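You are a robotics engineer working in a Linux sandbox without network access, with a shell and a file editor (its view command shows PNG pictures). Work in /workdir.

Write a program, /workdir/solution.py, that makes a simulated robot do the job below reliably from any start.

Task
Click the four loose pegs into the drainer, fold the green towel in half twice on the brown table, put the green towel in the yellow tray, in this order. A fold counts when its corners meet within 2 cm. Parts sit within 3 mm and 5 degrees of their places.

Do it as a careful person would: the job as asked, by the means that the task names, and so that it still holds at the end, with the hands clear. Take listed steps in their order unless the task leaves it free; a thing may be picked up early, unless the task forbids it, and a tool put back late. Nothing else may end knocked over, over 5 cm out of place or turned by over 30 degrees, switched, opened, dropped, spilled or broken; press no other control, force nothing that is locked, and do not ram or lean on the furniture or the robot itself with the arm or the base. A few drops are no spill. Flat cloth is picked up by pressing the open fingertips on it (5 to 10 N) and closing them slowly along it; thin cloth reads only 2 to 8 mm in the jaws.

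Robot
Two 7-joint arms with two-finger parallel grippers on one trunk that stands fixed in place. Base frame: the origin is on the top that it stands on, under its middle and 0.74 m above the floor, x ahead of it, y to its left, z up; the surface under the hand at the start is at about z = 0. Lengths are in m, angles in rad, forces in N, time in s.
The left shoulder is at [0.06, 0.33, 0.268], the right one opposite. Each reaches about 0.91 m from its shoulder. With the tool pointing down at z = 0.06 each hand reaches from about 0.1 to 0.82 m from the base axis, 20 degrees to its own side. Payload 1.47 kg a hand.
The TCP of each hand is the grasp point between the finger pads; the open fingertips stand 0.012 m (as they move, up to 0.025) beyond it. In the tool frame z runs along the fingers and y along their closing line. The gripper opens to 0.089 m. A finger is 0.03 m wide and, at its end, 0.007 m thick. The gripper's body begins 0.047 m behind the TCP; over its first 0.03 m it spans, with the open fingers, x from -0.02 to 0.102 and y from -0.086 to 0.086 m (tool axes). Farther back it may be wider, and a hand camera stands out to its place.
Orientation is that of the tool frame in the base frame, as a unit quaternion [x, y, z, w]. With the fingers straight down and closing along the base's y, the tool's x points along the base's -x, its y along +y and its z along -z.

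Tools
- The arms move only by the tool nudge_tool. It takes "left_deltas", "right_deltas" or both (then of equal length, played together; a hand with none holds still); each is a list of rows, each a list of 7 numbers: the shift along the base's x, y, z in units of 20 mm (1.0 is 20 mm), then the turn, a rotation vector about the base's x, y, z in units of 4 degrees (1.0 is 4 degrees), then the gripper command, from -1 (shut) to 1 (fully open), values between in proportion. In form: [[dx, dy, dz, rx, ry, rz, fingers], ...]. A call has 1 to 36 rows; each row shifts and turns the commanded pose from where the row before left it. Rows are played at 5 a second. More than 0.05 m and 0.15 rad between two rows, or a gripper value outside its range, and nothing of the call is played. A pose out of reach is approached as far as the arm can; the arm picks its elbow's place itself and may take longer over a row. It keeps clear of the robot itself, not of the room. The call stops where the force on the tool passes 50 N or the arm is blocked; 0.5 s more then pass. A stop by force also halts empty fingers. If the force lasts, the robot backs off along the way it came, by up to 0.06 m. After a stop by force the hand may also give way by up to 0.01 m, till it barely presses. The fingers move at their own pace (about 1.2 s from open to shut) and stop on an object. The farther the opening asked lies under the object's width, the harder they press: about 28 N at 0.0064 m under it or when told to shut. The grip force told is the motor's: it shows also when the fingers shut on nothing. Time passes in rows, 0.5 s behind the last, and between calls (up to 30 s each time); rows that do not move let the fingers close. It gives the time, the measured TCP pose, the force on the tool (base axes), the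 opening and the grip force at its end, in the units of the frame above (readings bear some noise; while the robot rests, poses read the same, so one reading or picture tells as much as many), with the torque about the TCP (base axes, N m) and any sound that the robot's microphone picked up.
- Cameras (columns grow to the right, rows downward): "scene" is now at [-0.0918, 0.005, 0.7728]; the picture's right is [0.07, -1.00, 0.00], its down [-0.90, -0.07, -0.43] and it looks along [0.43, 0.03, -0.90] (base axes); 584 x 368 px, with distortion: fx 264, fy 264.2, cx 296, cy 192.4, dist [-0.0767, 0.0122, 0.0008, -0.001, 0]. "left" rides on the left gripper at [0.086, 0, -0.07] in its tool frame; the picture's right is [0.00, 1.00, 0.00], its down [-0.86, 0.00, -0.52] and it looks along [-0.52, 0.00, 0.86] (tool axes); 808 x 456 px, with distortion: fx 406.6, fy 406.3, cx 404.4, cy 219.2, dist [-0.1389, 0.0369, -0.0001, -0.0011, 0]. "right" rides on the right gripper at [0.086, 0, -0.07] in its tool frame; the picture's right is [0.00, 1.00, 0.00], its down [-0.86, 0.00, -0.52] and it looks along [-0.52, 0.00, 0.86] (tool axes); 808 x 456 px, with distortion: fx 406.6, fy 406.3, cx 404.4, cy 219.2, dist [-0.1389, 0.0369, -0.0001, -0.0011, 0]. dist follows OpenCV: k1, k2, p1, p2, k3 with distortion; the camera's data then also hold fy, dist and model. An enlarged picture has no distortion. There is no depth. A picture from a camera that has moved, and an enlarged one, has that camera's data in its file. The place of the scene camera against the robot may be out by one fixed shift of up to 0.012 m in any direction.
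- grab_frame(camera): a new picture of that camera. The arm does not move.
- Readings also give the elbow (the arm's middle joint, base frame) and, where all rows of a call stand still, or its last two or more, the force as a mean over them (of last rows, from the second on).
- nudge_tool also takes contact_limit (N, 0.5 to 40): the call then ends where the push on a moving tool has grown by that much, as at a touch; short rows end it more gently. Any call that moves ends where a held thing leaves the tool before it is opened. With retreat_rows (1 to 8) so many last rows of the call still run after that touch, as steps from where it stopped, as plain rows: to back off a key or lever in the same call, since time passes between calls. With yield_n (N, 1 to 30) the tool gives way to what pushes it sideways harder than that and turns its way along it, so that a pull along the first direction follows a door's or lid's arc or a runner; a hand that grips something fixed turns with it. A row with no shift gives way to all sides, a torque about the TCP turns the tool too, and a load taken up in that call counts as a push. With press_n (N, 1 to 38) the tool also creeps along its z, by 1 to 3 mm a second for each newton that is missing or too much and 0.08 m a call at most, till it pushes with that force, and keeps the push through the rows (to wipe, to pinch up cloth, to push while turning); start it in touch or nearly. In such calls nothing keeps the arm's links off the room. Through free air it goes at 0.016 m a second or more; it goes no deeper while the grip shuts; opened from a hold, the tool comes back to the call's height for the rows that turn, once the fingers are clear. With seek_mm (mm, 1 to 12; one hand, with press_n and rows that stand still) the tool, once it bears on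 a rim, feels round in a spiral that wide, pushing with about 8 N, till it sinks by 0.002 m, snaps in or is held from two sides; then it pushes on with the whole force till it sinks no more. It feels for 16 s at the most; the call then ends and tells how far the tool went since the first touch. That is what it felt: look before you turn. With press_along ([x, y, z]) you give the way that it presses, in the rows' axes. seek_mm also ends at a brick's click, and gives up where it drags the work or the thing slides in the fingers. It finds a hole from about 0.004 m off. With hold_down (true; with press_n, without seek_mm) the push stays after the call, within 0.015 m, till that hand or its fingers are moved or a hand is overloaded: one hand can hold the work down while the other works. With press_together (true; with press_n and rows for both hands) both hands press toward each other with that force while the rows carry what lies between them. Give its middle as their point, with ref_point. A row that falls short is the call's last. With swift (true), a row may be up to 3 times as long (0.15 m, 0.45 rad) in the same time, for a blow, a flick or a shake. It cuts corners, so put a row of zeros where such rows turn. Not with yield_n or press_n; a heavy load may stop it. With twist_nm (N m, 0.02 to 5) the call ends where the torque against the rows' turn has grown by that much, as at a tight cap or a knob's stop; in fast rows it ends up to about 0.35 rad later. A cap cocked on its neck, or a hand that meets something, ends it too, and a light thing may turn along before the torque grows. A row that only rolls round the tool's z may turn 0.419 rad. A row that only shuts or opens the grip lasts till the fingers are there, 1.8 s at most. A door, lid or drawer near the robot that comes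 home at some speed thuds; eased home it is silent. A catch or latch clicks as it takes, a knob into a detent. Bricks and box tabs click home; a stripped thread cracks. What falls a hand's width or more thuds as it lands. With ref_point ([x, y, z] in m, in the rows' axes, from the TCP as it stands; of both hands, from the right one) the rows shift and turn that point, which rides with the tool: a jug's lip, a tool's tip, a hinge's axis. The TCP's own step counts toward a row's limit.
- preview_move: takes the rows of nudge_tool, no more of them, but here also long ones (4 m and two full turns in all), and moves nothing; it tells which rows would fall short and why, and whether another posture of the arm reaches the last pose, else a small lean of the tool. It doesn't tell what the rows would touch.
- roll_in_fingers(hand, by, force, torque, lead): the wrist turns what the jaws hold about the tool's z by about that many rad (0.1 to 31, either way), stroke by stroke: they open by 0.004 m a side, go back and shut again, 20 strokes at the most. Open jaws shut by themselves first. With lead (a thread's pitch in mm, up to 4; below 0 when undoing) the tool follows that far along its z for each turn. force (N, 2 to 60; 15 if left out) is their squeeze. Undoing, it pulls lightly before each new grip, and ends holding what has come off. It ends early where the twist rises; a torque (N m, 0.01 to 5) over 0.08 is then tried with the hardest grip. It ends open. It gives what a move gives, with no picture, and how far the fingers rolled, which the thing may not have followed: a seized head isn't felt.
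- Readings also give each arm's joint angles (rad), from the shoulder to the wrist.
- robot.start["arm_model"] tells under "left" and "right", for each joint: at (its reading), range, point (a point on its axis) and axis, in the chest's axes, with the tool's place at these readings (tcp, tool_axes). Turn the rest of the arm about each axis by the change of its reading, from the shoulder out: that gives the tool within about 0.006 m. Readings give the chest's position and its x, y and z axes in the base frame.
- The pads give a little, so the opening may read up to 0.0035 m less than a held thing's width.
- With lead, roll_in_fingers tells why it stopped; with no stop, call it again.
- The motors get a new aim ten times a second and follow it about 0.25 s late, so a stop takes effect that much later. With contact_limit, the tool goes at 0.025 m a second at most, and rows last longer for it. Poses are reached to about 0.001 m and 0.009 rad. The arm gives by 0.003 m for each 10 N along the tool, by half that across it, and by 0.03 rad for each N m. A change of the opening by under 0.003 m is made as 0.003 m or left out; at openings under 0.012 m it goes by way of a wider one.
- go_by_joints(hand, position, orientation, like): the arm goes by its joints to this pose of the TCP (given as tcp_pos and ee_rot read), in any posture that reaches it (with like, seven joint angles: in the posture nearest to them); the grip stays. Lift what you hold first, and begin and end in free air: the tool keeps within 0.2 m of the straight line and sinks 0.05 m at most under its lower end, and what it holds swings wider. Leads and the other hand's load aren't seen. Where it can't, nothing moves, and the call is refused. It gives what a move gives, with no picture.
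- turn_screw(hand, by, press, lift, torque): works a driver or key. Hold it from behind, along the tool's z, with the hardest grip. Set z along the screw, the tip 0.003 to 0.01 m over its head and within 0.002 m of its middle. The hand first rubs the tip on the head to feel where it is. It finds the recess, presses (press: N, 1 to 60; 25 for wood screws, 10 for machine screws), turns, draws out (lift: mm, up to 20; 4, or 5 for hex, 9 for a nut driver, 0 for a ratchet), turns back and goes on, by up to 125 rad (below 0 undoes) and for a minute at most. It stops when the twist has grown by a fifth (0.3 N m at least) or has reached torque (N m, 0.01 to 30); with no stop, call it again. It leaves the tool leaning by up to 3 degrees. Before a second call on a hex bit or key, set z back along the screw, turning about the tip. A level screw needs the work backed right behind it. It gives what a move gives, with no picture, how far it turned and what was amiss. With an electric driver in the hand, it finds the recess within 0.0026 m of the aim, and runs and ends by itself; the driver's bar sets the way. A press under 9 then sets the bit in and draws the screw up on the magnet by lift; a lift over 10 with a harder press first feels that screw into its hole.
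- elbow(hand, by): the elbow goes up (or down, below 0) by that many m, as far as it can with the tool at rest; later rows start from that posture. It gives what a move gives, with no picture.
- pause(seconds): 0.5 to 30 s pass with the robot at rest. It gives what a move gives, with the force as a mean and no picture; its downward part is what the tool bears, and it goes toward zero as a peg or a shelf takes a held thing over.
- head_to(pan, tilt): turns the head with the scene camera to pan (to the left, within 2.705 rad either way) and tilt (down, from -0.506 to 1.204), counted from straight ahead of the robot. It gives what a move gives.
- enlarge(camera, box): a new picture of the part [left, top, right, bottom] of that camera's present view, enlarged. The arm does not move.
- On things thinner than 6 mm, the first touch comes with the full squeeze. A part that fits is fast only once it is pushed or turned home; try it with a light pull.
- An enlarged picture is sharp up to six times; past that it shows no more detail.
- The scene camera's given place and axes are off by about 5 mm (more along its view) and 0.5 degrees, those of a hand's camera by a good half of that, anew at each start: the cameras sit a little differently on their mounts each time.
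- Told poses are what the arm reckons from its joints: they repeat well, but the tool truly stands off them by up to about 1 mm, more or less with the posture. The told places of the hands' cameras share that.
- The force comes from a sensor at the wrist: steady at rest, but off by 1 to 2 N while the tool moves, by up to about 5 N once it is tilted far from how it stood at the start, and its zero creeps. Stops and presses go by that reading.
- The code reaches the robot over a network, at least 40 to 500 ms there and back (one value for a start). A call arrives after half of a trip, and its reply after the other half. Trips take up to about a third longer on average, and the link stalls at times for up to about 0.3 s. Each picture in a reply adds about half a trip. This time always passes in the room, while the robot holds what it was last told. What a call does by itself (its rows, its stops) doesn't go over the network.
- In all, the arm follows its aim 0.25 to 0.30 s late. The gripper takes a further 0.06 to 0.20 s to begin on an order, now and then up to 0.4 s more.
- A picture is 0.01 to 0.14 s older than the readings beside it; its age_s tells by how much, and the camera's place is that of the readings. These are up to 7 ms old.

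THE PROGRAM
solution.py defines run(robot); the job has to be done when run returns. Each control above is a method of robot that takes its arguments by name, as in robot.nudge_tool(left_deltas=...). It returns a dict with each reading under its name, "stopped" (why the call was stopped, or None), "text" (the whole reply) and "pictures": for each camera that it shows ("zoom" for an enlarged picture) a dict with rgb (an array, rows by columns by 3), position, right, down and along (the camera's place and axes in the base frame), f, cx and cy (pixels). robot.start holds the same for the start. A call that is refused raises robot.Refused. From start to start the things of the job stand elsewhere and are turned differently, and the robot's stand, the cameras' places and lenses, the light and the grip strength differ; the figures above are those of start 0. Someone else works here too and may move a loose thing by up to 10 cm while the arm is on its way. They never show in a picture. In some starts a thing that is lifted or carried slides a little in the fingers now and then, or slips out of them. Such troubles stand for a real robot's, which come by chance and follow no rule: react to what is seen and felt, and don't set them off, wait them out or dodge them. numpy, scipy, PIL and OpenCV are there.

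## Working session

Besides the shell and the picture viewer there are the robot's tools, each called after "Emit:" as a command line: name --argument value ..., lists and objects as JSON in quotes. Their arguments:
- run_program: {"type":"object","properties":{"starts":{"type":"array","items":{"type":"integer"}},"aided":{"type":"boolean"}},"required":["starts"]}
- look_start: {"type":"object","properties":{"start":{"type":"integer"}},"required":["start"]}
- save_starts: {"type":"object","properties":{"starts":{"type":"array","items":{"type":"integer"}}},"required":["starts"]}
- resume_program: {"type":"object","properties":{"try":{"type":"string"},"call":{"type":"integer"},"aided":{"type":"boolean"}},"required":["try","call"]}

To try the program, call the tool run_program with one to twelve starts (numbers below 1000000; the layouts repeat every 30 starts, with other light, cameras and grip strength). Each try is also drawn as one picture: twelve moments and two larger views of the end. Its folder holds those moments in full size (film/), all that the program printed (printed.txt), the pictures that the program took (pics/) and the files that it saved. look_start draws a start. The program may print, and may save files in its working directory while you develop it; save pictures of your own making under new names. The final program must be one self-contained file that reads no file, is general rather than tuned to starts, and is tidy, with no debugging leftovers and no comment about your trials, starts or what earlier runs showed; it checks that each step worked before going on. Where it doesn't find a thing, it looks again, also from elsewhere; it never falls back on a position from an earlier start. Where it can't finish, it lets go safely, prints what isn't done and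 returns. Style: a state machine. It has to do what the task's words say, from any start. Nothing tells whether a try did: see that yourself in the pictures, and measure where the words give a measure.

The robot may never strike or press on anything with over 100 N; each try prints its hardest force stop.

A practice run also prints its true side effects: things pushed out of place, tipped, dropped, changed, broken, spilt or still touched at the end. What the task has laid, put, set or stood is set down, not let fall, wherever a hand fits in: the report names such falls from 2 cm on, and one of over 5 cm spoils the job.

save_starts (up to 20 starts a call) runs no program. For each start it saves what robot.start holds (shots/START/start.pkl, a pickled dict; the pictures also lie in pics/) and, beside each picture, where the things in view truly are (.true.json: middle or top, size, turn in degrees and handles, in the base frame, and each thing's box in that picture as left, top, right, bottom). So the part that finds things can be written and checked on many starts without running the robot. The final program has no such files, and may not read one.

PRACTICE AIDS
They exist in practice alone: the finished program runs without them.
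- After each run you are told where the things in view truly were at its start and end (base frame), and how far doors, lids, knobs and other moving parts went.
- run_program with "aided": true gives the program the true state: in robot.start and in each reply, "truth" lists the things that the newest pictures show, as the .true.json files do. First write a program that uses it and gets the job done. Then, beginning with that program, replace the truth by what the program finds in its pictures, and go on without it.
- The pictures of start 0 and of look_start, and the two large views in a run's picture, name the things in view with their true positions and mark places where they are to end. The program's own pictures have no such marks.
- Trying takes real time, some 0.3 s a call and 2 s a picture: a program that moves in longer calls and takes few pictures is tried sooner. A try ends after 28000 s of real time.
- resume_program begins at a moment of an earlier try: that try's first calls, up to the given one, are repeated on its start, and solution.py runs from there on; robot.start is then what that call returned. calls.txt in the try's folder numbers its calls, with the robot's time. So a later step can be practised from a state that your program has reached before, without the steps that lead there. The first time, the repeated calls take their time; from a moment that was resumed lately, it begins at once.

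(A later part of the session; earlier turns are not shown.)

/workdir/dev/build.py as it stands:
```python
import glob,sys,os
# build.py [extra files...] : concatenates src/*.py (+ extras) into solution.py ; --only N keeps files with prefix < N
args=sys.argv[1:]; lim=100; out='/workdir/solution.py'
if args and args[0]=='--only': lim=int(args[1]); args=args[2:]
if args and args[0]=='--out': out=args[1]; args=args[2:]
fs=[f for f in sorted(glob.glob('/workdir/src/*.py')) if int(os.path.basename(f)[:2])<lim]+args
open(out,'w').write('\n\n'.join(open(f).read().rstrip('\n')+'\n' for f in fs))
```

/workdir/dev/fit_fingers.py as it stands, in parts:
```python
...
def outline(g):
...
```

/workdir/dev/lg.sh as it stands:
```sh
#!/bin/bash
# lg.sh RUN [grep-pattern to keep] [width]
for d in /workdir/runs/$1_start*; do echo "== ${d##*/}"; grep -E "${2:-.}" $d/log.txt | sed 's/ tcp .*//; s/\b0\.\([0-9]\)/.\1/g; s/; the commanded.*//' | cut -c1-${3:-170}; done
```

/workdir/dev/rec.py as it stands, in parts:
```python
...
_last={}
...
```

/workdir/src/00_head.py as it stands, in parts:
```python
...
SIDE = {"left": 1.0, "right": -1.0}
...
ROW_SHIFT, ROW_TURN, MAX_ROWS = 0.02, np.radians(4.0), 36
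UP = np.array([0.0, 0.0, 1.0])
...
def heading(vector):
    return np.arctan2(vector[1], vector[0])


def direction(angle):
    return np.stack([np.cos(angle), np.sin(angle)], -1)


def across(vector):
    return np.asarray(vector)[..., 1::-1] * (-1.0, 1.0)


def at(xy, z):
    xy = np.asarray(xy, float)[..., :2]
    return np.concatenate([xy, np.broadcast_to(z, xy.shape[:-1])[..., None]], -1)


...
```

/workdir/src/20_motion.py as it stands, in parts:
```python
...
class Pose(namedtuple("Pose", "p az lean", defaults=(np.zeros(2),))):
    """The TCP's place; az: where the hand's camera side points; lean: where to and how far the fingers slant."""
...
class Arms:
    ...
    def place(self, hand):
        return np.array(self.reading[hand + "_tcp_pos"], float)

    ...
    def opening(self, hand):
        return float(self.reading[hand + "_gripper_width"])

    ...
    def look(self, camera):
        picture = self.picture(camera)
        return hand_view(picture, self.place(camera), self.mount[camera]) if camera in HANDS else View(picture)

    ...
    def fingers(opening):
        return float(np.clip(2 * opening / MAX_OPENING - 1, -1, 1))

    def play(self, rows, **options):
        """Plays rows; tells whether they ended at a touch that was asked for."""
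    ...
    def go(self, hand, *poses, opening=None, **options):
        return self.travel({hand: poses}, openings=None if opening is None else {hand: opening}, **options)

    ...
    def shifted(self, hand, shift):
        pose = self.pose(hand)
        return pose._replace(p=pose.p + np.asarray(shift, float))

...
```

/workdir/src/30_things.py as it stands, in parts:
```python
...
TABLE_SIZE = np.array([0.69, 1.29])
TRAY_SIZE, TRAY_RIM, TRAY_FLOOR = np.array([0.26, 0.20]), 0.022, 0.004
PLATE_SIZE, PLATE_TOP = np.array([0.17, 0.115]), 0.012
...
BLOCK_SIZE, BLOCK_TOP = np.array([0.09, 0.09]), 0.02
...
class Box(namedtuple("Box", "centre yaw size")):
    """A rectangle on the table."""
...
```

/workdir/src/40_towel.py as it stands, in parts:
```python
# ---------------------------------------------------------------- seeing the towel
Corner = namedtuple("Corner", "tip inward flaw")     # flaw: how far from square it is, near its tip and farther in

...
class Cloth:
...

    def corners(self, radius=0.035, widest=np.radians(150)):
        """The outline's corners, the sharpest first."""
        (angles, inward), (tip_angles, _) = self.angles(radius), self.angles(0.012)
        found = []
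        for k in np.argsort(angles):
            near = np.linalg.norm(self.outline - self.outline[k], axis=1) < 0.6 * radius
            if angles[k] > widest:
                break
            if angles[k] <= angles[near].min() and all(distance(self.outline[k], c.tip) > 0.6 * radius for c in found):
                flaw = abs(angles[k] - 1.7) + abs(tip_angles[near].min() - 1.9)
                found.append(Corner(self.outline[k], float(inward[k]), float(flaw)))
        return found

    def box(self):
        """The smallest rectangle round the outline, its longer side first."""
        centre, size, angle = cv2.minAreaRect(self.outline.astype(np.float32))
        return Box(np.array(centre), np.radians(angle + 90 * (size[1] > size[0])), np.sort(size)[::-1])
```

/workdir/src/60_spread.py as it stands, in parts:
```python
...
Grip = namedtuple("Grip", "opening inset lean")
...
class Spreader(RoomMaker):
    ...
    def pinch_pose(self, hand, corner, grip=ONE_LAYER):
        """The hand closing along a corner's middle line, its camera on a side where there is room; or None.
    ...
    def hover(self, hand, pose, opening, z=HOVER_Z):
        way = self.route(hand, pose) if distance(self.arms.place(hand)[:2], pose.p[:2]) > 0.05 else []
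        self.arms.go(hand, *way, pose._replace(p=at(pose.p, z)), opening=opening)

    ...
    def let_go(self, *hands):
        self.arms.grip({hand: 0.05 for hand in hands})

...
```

View /workdir/view/a.png

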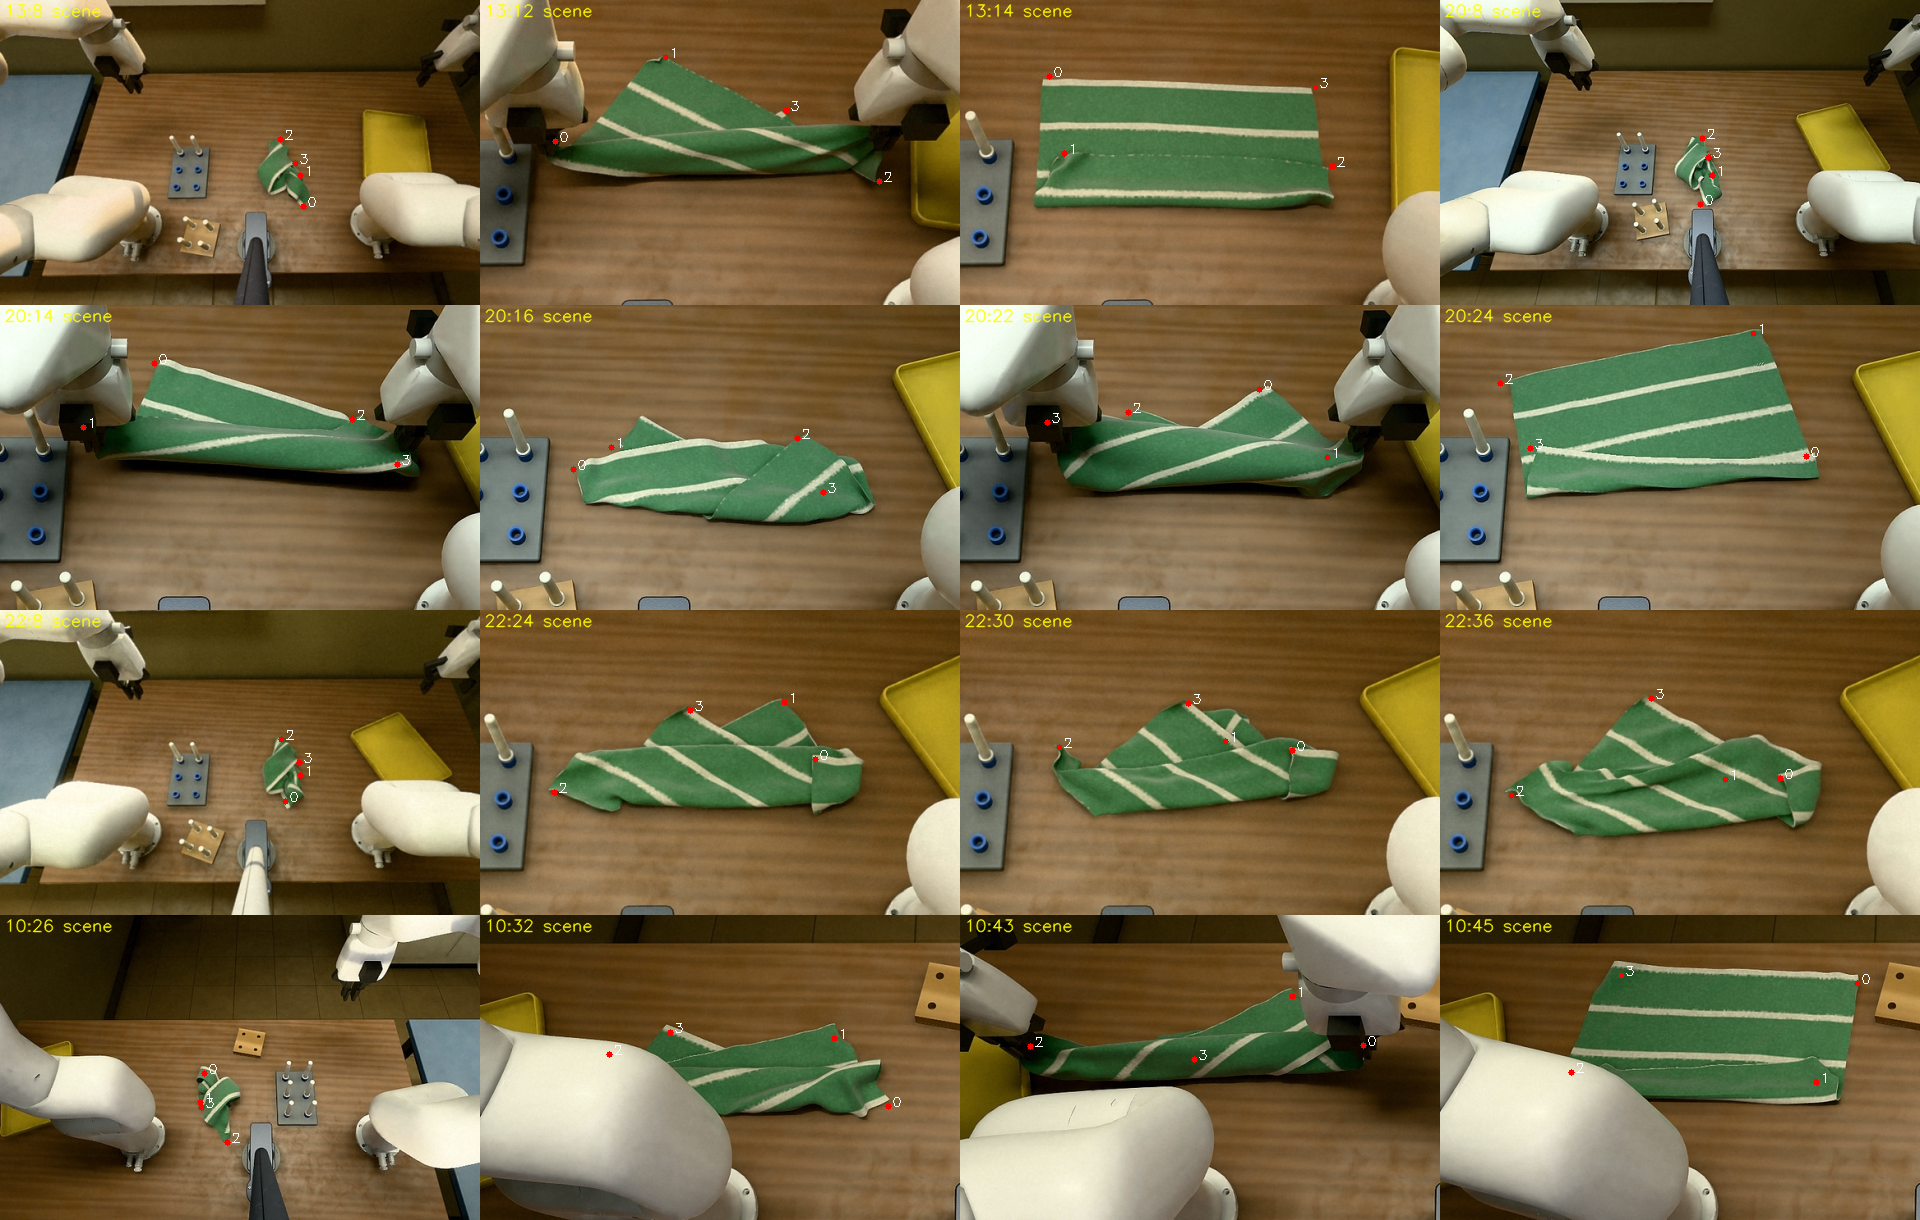

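```bash
cd /workdir
dev/lg.sh 026 'plan|state' 100 | sed -n '/start13/,/start20/p;/start4/,$p'; sed -n 60,66p runs/026_start13/calls.txt | cut -c1-150; cat dev/x_pinch.py | head -40
```

```text
== 026_start13
c0 t0 v0 state begin 0
c3 t9 v0 state survey 6
c10 t12 v5 state make_room 24
c10 t12 v5 plan .44 -.08 tray [.273,-.446] -> [.303,-.446]
c20 t33 v7 state take_corner 42
c29 t51 v9 state lift_towel 73
c30 t55 v9 state take_tail 85
c41 t79 v11 state open_up 141
c43 t85 v11 state take_ear 155
c56 t111 v13 state lay_flat 216
c61 t122 v13 state take_edge 242
c76 t147 v16 state fold_once 298
c85 t164 v20 state fold_twice 348
c100 t194 v25 state carry 411
c114 t227 v30 state tidy_up 489
== 026_start20
== 026_start4
c0 t0 v0 state begin 0
c3 t9 v0 state survey 6
c10 t14 v5 state make_room 25
c10 t14 v5 plan .44 -.18 tray [.295,-.477] -> [.295,-.567]
c20 t39 v7 state take_corner 45
c29 t58 v9 state lift_towel 77
c30 t62 v9 state take_tail 86
c54 t120 v13 state open_up 212
c56 t125 v13 state lay_flat 225
c60 t137 v13 state take_edge 255
c62 t137 v15 state put_down 257
c63 t139 v15 state take_corner 258
c71 t155 v17 state lift_towel 283
c72 t159 v17 state take_tail 294
c83 t184 v19 state open_up 356
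c85 t189 v19 state take_ear 369
c98 t216 v21 state lay_flat 434
c103 t229 v21 state take_edge 460
c118 t257 v24 state fold_once 515
c127 t277 v28 state fold_twice 574
c141 t309 v33 state carry 640
== 026_start7
c0 t0 v0 state begin 0
c3 t8 v0 state survey 6
c10 t11 v5 state count_sockets 23
c16 t19 v7 state fetch_peg 29
c26 t32 v9 state seat_peg 43
c38 t47 v11 state fetch_peg 61
c48 t59 v13 state seat_peg 74
c60 t74 v15 state fetch_peg 93
c70 t85 v17 state seat_peg 105
c82 t99 v19 state fetch_peg 123
c92 t112 v21 state seat_peg 137
c104 t127 v23 state fetch_peg 157
c104 t127 v23 state pegs_done 157
c104 t127 v23 state make_room 157
c104 t127 v23 plan .44 2.776e-16 tray [.278,.05] -> [.338,.35]
c114 t149 v25 state take_corner 179
c122 t164 v27 state lift_towel 205
c125 t167 v28 state put_down 216
c126 t169 v28 state lift_towel 217
c129 t171 v29 state put_down 220
c130 t173 v29 state take_corner 221
c138 t194 v31 state lift_towel 253
c142 t200 v31 state lay_out 271
c145 t210 v31 state take_corner 296
c154 t226 v33 state lift_towel 327
c155 t230 v33 state take_tail 338
c166 t253 v35 state open_up 398
c168 t257 v35 state lay_flat 411
c172 t268 v35 state take_edge 438
60 121.2 s nudge_tool
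61 122.4 s go_by_joints
62 122.5 s enlarge
63 125.6 s nudge_tool
64 125.7 s grab_frame
65 127.1 s nudge_tool
66 129.1 s nudge_tool
VAR=dict(A=(.035,.012,0,.007),B=(.035,.012,2.5,.007),C=(.05,.02,0,.007),D=(.05,.02,2,.007),E=(.045,.035,0,.007),F=(.06,.042,0,.008),G=(.05,.02,2,1),H=(.04,.018,2.5,.007),I=(.06,.028,2,.008),J=(.035,.03,0,.007))
class Study(Dev):
    def nip(self,hand,corner,o,i,t,step,F=8,low=.07):
        arms=self.arms; pose=self.pinch_pose(hand,corner,i)
        if pose is None: return None
        pose=pose._replace(lean=np.radians(t)*direction(corner.inward))
        arms.go(hand,pose._replace(p=at(pose.p,low)),pose._replace(p=at(pose.p,.036)),step=.03,opening=o)
        arms.go(hand,pose._replace(p=at(pose.p,.012)),contact_limit=4,slack=.02); z=arms.place(hand)[2]
        ws=[o]+list(np.arange(o-step,.0125,-step))+[0.]
        arms.play({hand:[[0]*6+[arms.fingers(w)] for w in ws]},press_n=F,press_along=[0,0,-1]); arms.asked[hand]=0.
        return pose,z,arms.opening(hand)
    def fine(self,hand,corner):
        arms=self.arms; pose=self.pinch_pose(hand,corner,.012)
        arms.go(hand,easy(hand,at(arms.place(hand),max(arms.place(hand)[2],.12)),arms.pose(hand).az),pose._replace(p=at(pose.p,.12)))
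        cl=self.close_look(hand,corner.tip)
        near=[c for c in cl.corners(.03) if distance(c.tip,corner.tip)<.05]
        return min(near,key=lambda c:distance(c.tip,corner.tip)+.02*c.angle) if near else corner
    def take_towel(self):
        self.park(*HANDS); cloth=self.overview(True); arms=self.arms
        c=max(cloth.corners(),key=lambda c:c.tip[0]); c=c._replace(inward=heading(cloth.box().centre-c.tip))
        hand='left' if c.tip[1]>0 else 'right'
        for i in (.03,.04,.05,.06):
            arms.go(hand,easy(hand,at(c.tip,.19)))
            r=self.nip(hand,c,.06,i,0,.008,low=.12); note('heap',i,r and r[1:])
            if r and r[2]>.0015: break
        arms.go(hand,easy(hand,at(arms.place(hand),.36),arms.pose(hand).az),step=.03)
        holder=hand; hand=OTHER[holder]; side=SIDE[holder]
        arms.go(holder, easy(holder, self.spot(-0.06, -0.10 * side, HANG_Z)), step=0.03)
        arms.go(holder, easy(holder, self.spot(-0.06, 0.07 * side, 0.27)), easy(holder, self.spot(-0.06, 0.2 * side, 0.17)), step=0.025)
        cloth=self.overview(); c=min(cloth.corners(), key=lambda c: side * c.tip[1])
        names=list(VAR); k0=int(abs(arms.robot.start['left_tcp_pos'][0])*1e4)%len(names); names=names[k0:]+names[:k0]
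        def rel(pose,inward):
            own=_last['own']; k=np.argmin(np.linalg.norm(own[:,:2]-pose[:2],axis=1)); d=own[k]-pose
            return np.round(1000*np.array([-d[:2]@direction(inward),d[:2]@across(direction(inward)),d[2]]))
        c=self.fine(hand,c)
        for n in names:
            r=self.nip(hand,c,*VAR[n])
            if r is None: note('unreachable'); return
            pose,z,w=r; lost=''
            try: arms.go(hand,pose._replace(p=at(pose.p,.07)),step=.02)
```

```bash
cd /workdir; cat > dev/x_pin2.py <<'E'
VAR=dict(A=(.022,.035,3.0),B=(.030,.042,2.5),C=(.026,.05,2.0),D=(.036,.048,2.0))
class Study(Dev):
    def anch(self,hand,corner,L,o,lean):
        arms=self.arms; pose=self.pinch_pose(hand,corner,Grip(o,L-o/2,lean)); way=direction(corner.inward)
        arms.go(hand,pose._replace(p=at(pose.p,.08)),pose._replace(p=at(pose.p,.05)),step=.03,opening=o)
        arms.go(hand,pose._replace(p=at(pose.p,.012)),contact_limit=4,slack=.02)
        ws=[o,*np.arange(o-.005,.0125,-.005),0.]
        rows=[[*(way*(a-b)/2/ROW_SHIFT),0,0,0,0,arms.fingers(b)] for a,b in zip([o]+ws,ws)]
        arms.asked[hand]=0.
        arms.play({hand:rows},press_n=8,press_along=[0,0,-1])
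        return pose._replace(p=at(corner.tip+L*way,0))
    def study(self):
        arms=self.arms
        self.table=Box(np.array([.285,0.]),0.,TABLE_SIZE); self.far,self.mid=.44,-.08
        self.tray=Box(np.array([.3,-.55]),0.,TRAY_SIZE); self.drainer=Box(np.array([.25,.27]),0.,PLATE_SIZE); self.block=Box(np.array([.0,.2]),0.,BLOCK_SIZE)
        self.head_view=arms.look('scene'); own=_last['own']
        for n in ORDER:
          for hand,k in (('left',0),('right',3)):
            inward=-SIDE[hand]*.75*np.pi
            def rel(p):
                d=_last['own'][k]-p
                return np.round(1000*np.array([-d[:2]@direction(inward),d[:2]@across(direction(inward)),d[2]]))
            c=Corner(_last['own'][k,:2],inward,0); before=_last['own'].copy()
            self.hover(hand,self.pinch_pose(hand,c),VAR[n][1])
            try:
                pose=self.anch(hand,c,*VAR[n]); p0=arms.place(hand); w=arms.opening(hand); arms.look(hand); r0=rel(at(p0,0))
                arms.go(hand,Pose(at(pose.p[:2]+.01*direction(inward),.09),pose.az),step=.02); arms.look(hand); r1=rel(arms.place(hand)-.025*UP); w1=arms.opening(hand)
                arms.go(hand,Pose(at(pose.p,.033),pose.az),step=.02)
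            except Slipped: r1=w1='slip'
            self.let_go(hand); arms.go(hand,arms.shifted(hand,.09*UP)); arms.look(hand)
            print(n,hand,'tcp err',np.round(1000*(p0-pose.p),1),'w',w,w1,'held',r0,'lifted',r1,'after',rel(at(c.tip,0)),'other moved',np.round(1000*(_last['own']-before)[3-k,:2]))
def run(robot):
    Study(robot).study()
ORDER='ABCDAB'
E
python dev/build.py dev/rec.py dev/x_cloth.py dev/x_pin2.py
```

```text
(no output)
```

Emit:
resume_program --try "026_start13" --call 61 --aided true

```text
start 13: the program ran to its end; ended at 289 s after 144 calls; force stops 0; side effects: none; picture: runs/027_start13/film.png
truly, at the start (base frame, m): drainer peg middle [0.007, 0.182, 0.061], turned -99.0 degrees; drainer peg middle [0.057, 0.174, 0.061], turned -99.0 degrees; drainer peg middle [-0.001, 0.132, 0.061], turned -99.0 degrees; drainer peg middle [0.048, 0.124, 0.061], turned -99.0 degrees; green towel middle [0.22, -0.077, 0.025], its own corners [[0.113, -0.133, 0.001], [0.209, -0.131, 0.001], [0.339, -0.073, 0.001], [0.244, -0.117, 0.02]], 19% lying open; brown table top [0.285, -0.08, 0.0], turned 90.0 degrees; yellow tray top [0.273, -0.448, 0.004], turned 80.0 degrees; glassware drainer middle [0.225, 0.205, 0.064], turned -90.0 degrees; yellow tray middle [0.273, -0.448, 0.011], turned -100.0 degrees
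truly, at the end (base frame, m): drainer peg middle [0.007, 0.182, 0.061], turned -99.0 degrees; drainer peg middle [0.057, 0.174, 0.061], turned -99.0 degrees; drainer peg middle [-0.001, 0.132, 0.061], turned -99.0 degrees; drainer peg middle [0.048, 0.124, 0.061], turned -99.0 degrees; green towel middle [0.305, -0.072, 0.003], its own corners [[0.413, 0.106, 0.008], [0.296, 0.088, 0.014], [0.286, -0.259, 0.014], [0.39, -0.241, 0.001]], 68% lying open; brown table top [0.285, -0.08, 0.0], turned 90.0 degrees; yellow tray top [0.3, -0.446, 0.004], turned 80.0 degrees; glassware drainer middle [0.225, 0.205, 0.064], turned -90.0 degrees; yellow tray middle [0.3, -0.446, 0.011], turned -100.0 degrees; peg block middle [0.028, 0.153, 0.01], turned -99.0 degrees
A left tcp err [ 2.4 -0.3 25.7] w 0.002 0.002 held [-1.  2.  6.] lifted [0. 1. 5.] after [-4.  3. 12.] other moved [0. 0.]
A right tcp err [ 1.9 -0.3 25.8] w 0.002 0.002 held [-1. -0.  1.] lifted [-0. -0.  1.] after [-4. -3.  1.] other moved [ 4. -1.]
B left tcp err [ 1.7 -0.6 25.6] w 0.002 0.002 held [-1.  2. 19.] lifted [ 0.  2. 18.] after [ 2.  4. 11.] other moved [2. 0.]
B right tcp err [ 3.6  0.4 25.6] w 0.0024 0.0024 held [-1.  1.  2.] lifted [-0.  0.  1.] after [-4. -1.  1.] other moved [0. 1.]
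C left tcp err [ 2.6 -0.8 25.6] w 0.002 0.002 held [-1. -2.  4.] lifted [-1. -2.  4.] after [-6. -6.  5.] other moved [0. 0.]
C right tcp err [ 3.  -0.5 25.7] w 0.0024 0.0024 held [-0.  2.  2.] lifted [0. 2. 1.] after [-1.  0.  1.] other moved [2. 0.]
D left tcp err [ 2.  -0.7 25.5] w 0.002 0.002 held [-0. 14. 21.] lifted [-1. 13. 21.] after [ 5.  6. 13.] other moved [2. 1.]
D right tcp err [ 1.6  0.3 25.8] w 0.0029 0.0029 held [-0.  1.  6.] lifted [0. 1. 5.] after [1. 1. 1.] other moved [0. 0.]
A left tcp err [ 2.3 -0.4 25.5] w 0.002 0.0015 held [-1. -1.  3.] lifted [-1. -1.  2.] after [-6.  9.  3.] other moved [0. 0.]
A right tcp err [ 2.1 -0.3 25.7] w 0.0033 0.0024 held [-1. -2.  3.] lifted [-0. -2.  2.] after [-1. -1.  1.] other moved [0. 2.]
B left tcp err [ 2.1 -1.1 25.7] w 0.0015 0.0015 held [-0.  1. 14.] lifted [ 0. -0. 14.] after [ 3. -7.  8.] other moved [1. 0.]
B right tcp err [ 2.5  0.7 25.8] w 0.0029 0.0029 held [-0. -1.  5.] lifted [ 0. -1.  4.] after [-2. -1.  1.] other moved [0. 0.]
```

```bash
cd /workdir
python - <<'E'
import re
s=open('src/40_towel.py').read()
a=s.index('    def corners(self'); b=s.index('    def box(self')
s=s[:a]+'''    def branch(self, index, way, reach):
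        """The line (a point, its way from the tip, its roughness) that the outline follows from one of its points."""
        points = self.outline[(index + way * np.arange(len(self.outline) // 2)) % len(self.outline)]
        away = np.maximum.accumulate(np.linalg.norm(points - points[0], axis=1))
        part = points[(away > 0.01) & (away < reach)]
        if len(part) < 3:
            return points[0], np.zeros(2), 1.0
        _, spreads, (along, _) = np.linalg.svd(part - part.mean(0), full_matrices=False)
        return part.mean(0), along * np.sign(along @ (part[-1] - points[0])), spreads[1] / np.sqrt(len(part))

    def corner_at(self, index, inward, reach=0.05):
        """A corner's flaw is near 0 where two straight edges meet square in a sharp tip, and over 2 where not."""
        tip = self.outline[index]
        (a, way_a, rough_a), (b, way_b, rough_b) = (self.branch(index, way, reach) for way in (1, -1))
        skew = abs(way_a @ way_b)
        if skew > 0.6 or max(rough_a, rough_b) > 0.004:
            return Corner(tip, inward, 8.0)
        meeting = a + way_a * np.linalg.solve(np.transpose([way_a, -way_b]), b - a)[0]
        blunt = np.linalg.norm(self.outline - meeting, axis=1).min()
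        flaw = skew / 0.14 + (rough_a + rough_b) / 0.002 + blunt / 0.005
        if flaw < 2.5:
            tip, inward = self.outline[np.linalg.norm(self.outline - meeting, axis=1).argmin()], heading(way_a + way_b)
        return Corner(tip, float(inward), float(min(flaw, 8.0)))

    def corners(self, radius=0.03, widest=np.radians(150)):
        """The outline's corners, the sharpest first."""
        angles, inward = self.angles(radius)
        found = []
        for k in np.argsort(angles):
            near = np.linalg.norm(self.outline - self.outline[k], axis=1) < 0.6 * radius
            if angles[k] > widest:
                break
            if angles[k] <= angles[near].min() and not near[found].any():
                found.append(k)
        return [self.corner_at(k, inward[k]) for k in found]

'''+s[b:]
s=s.replace('''     # flaw: how far from square it is, near its tip and farther in''','')
open('src/40_towel.py','w').write(s)
E
cd dev; python t_corner.py 023,024,025,026 0-180 2>&1 | tail -3
```

```text
    away = np.maximum.accumulate(np.linalg.norm(points - points[0], axis=1))
                                                         ~~~~~~^^^
IndexError: index 0 is out of bounds for axis 0 with size 0
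```

View /workdir/view/a.png

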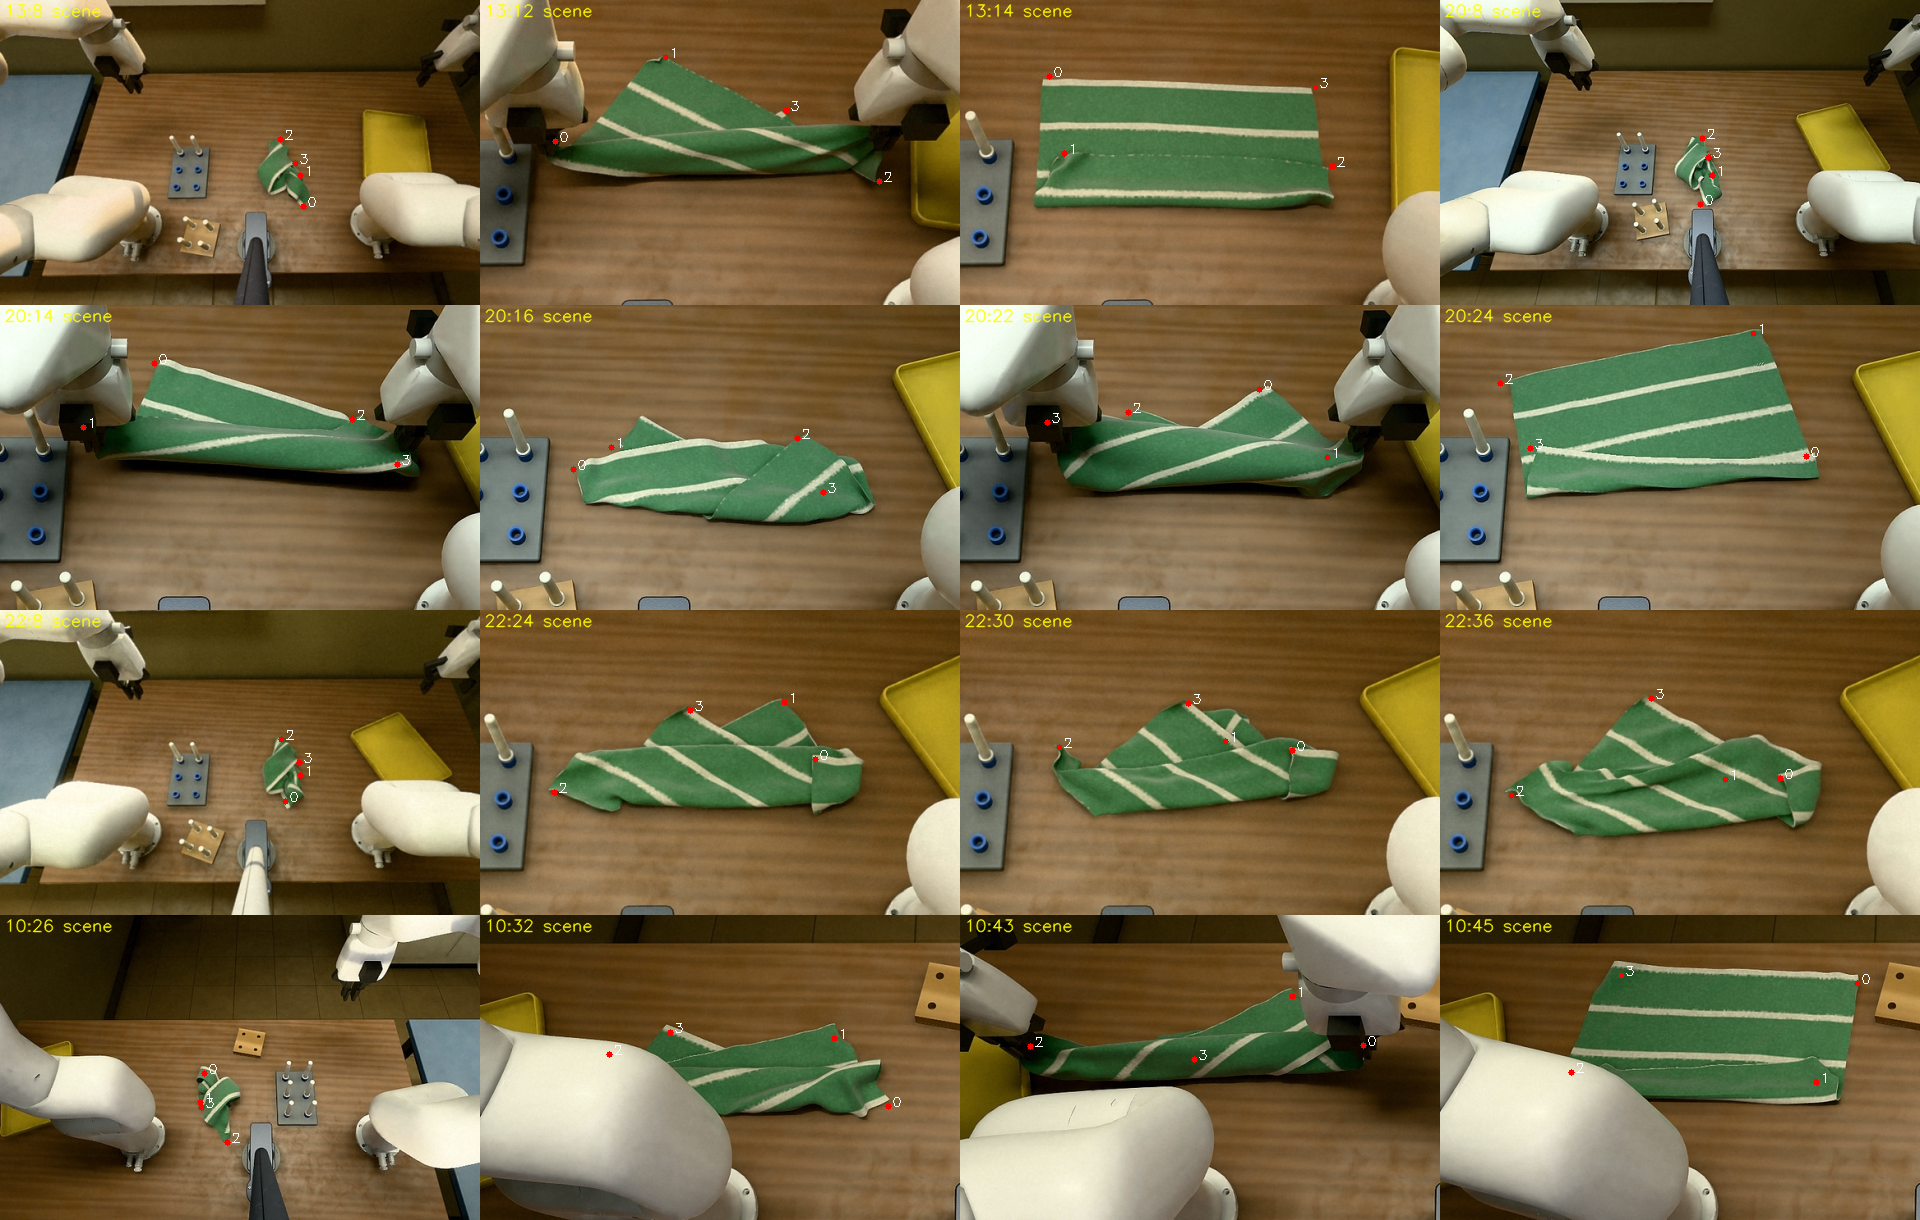

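```bash
cd /workdir; sed -i 's|np.arange(len(self.outline) // 2)) % len|np.arange(1 + len(self.outline) // 2)) % len|' src/40_towel.py; cd dev; python t_corner.py 023,024,025,026 0-180 2>&1 | tail -3 && python - <<'E'
import pickle,numpy as np
D=pickle.load(open('/tmp/corners.pkl','rb'))
for lo,hi in((0,1),(1,1.5),(1.5,2),(2,2.5),(2.5,3),(3,4),(4,6),(6,9)):
    S=[d for d in D if lo<=d['flaw']<hi]; print(lo,hi,len(S),sum(d['err']<(.018 if d['zoom'] else .008) for d in S))
E
```

```text
/workdir/src/10_camera.py:31: RuntimeWarning: invalid value encountered in add
  y * gain + p1 * (r2 + 2 * y * y) + 2 * p2 * x * y], -1)
457
0 1 26 20
1 1.5 50 27
1.5 2 25 15
2 2.5 17 7
2.5 3 17 10
3 4 34 4
4 6 58 15
6 9 230 50
```

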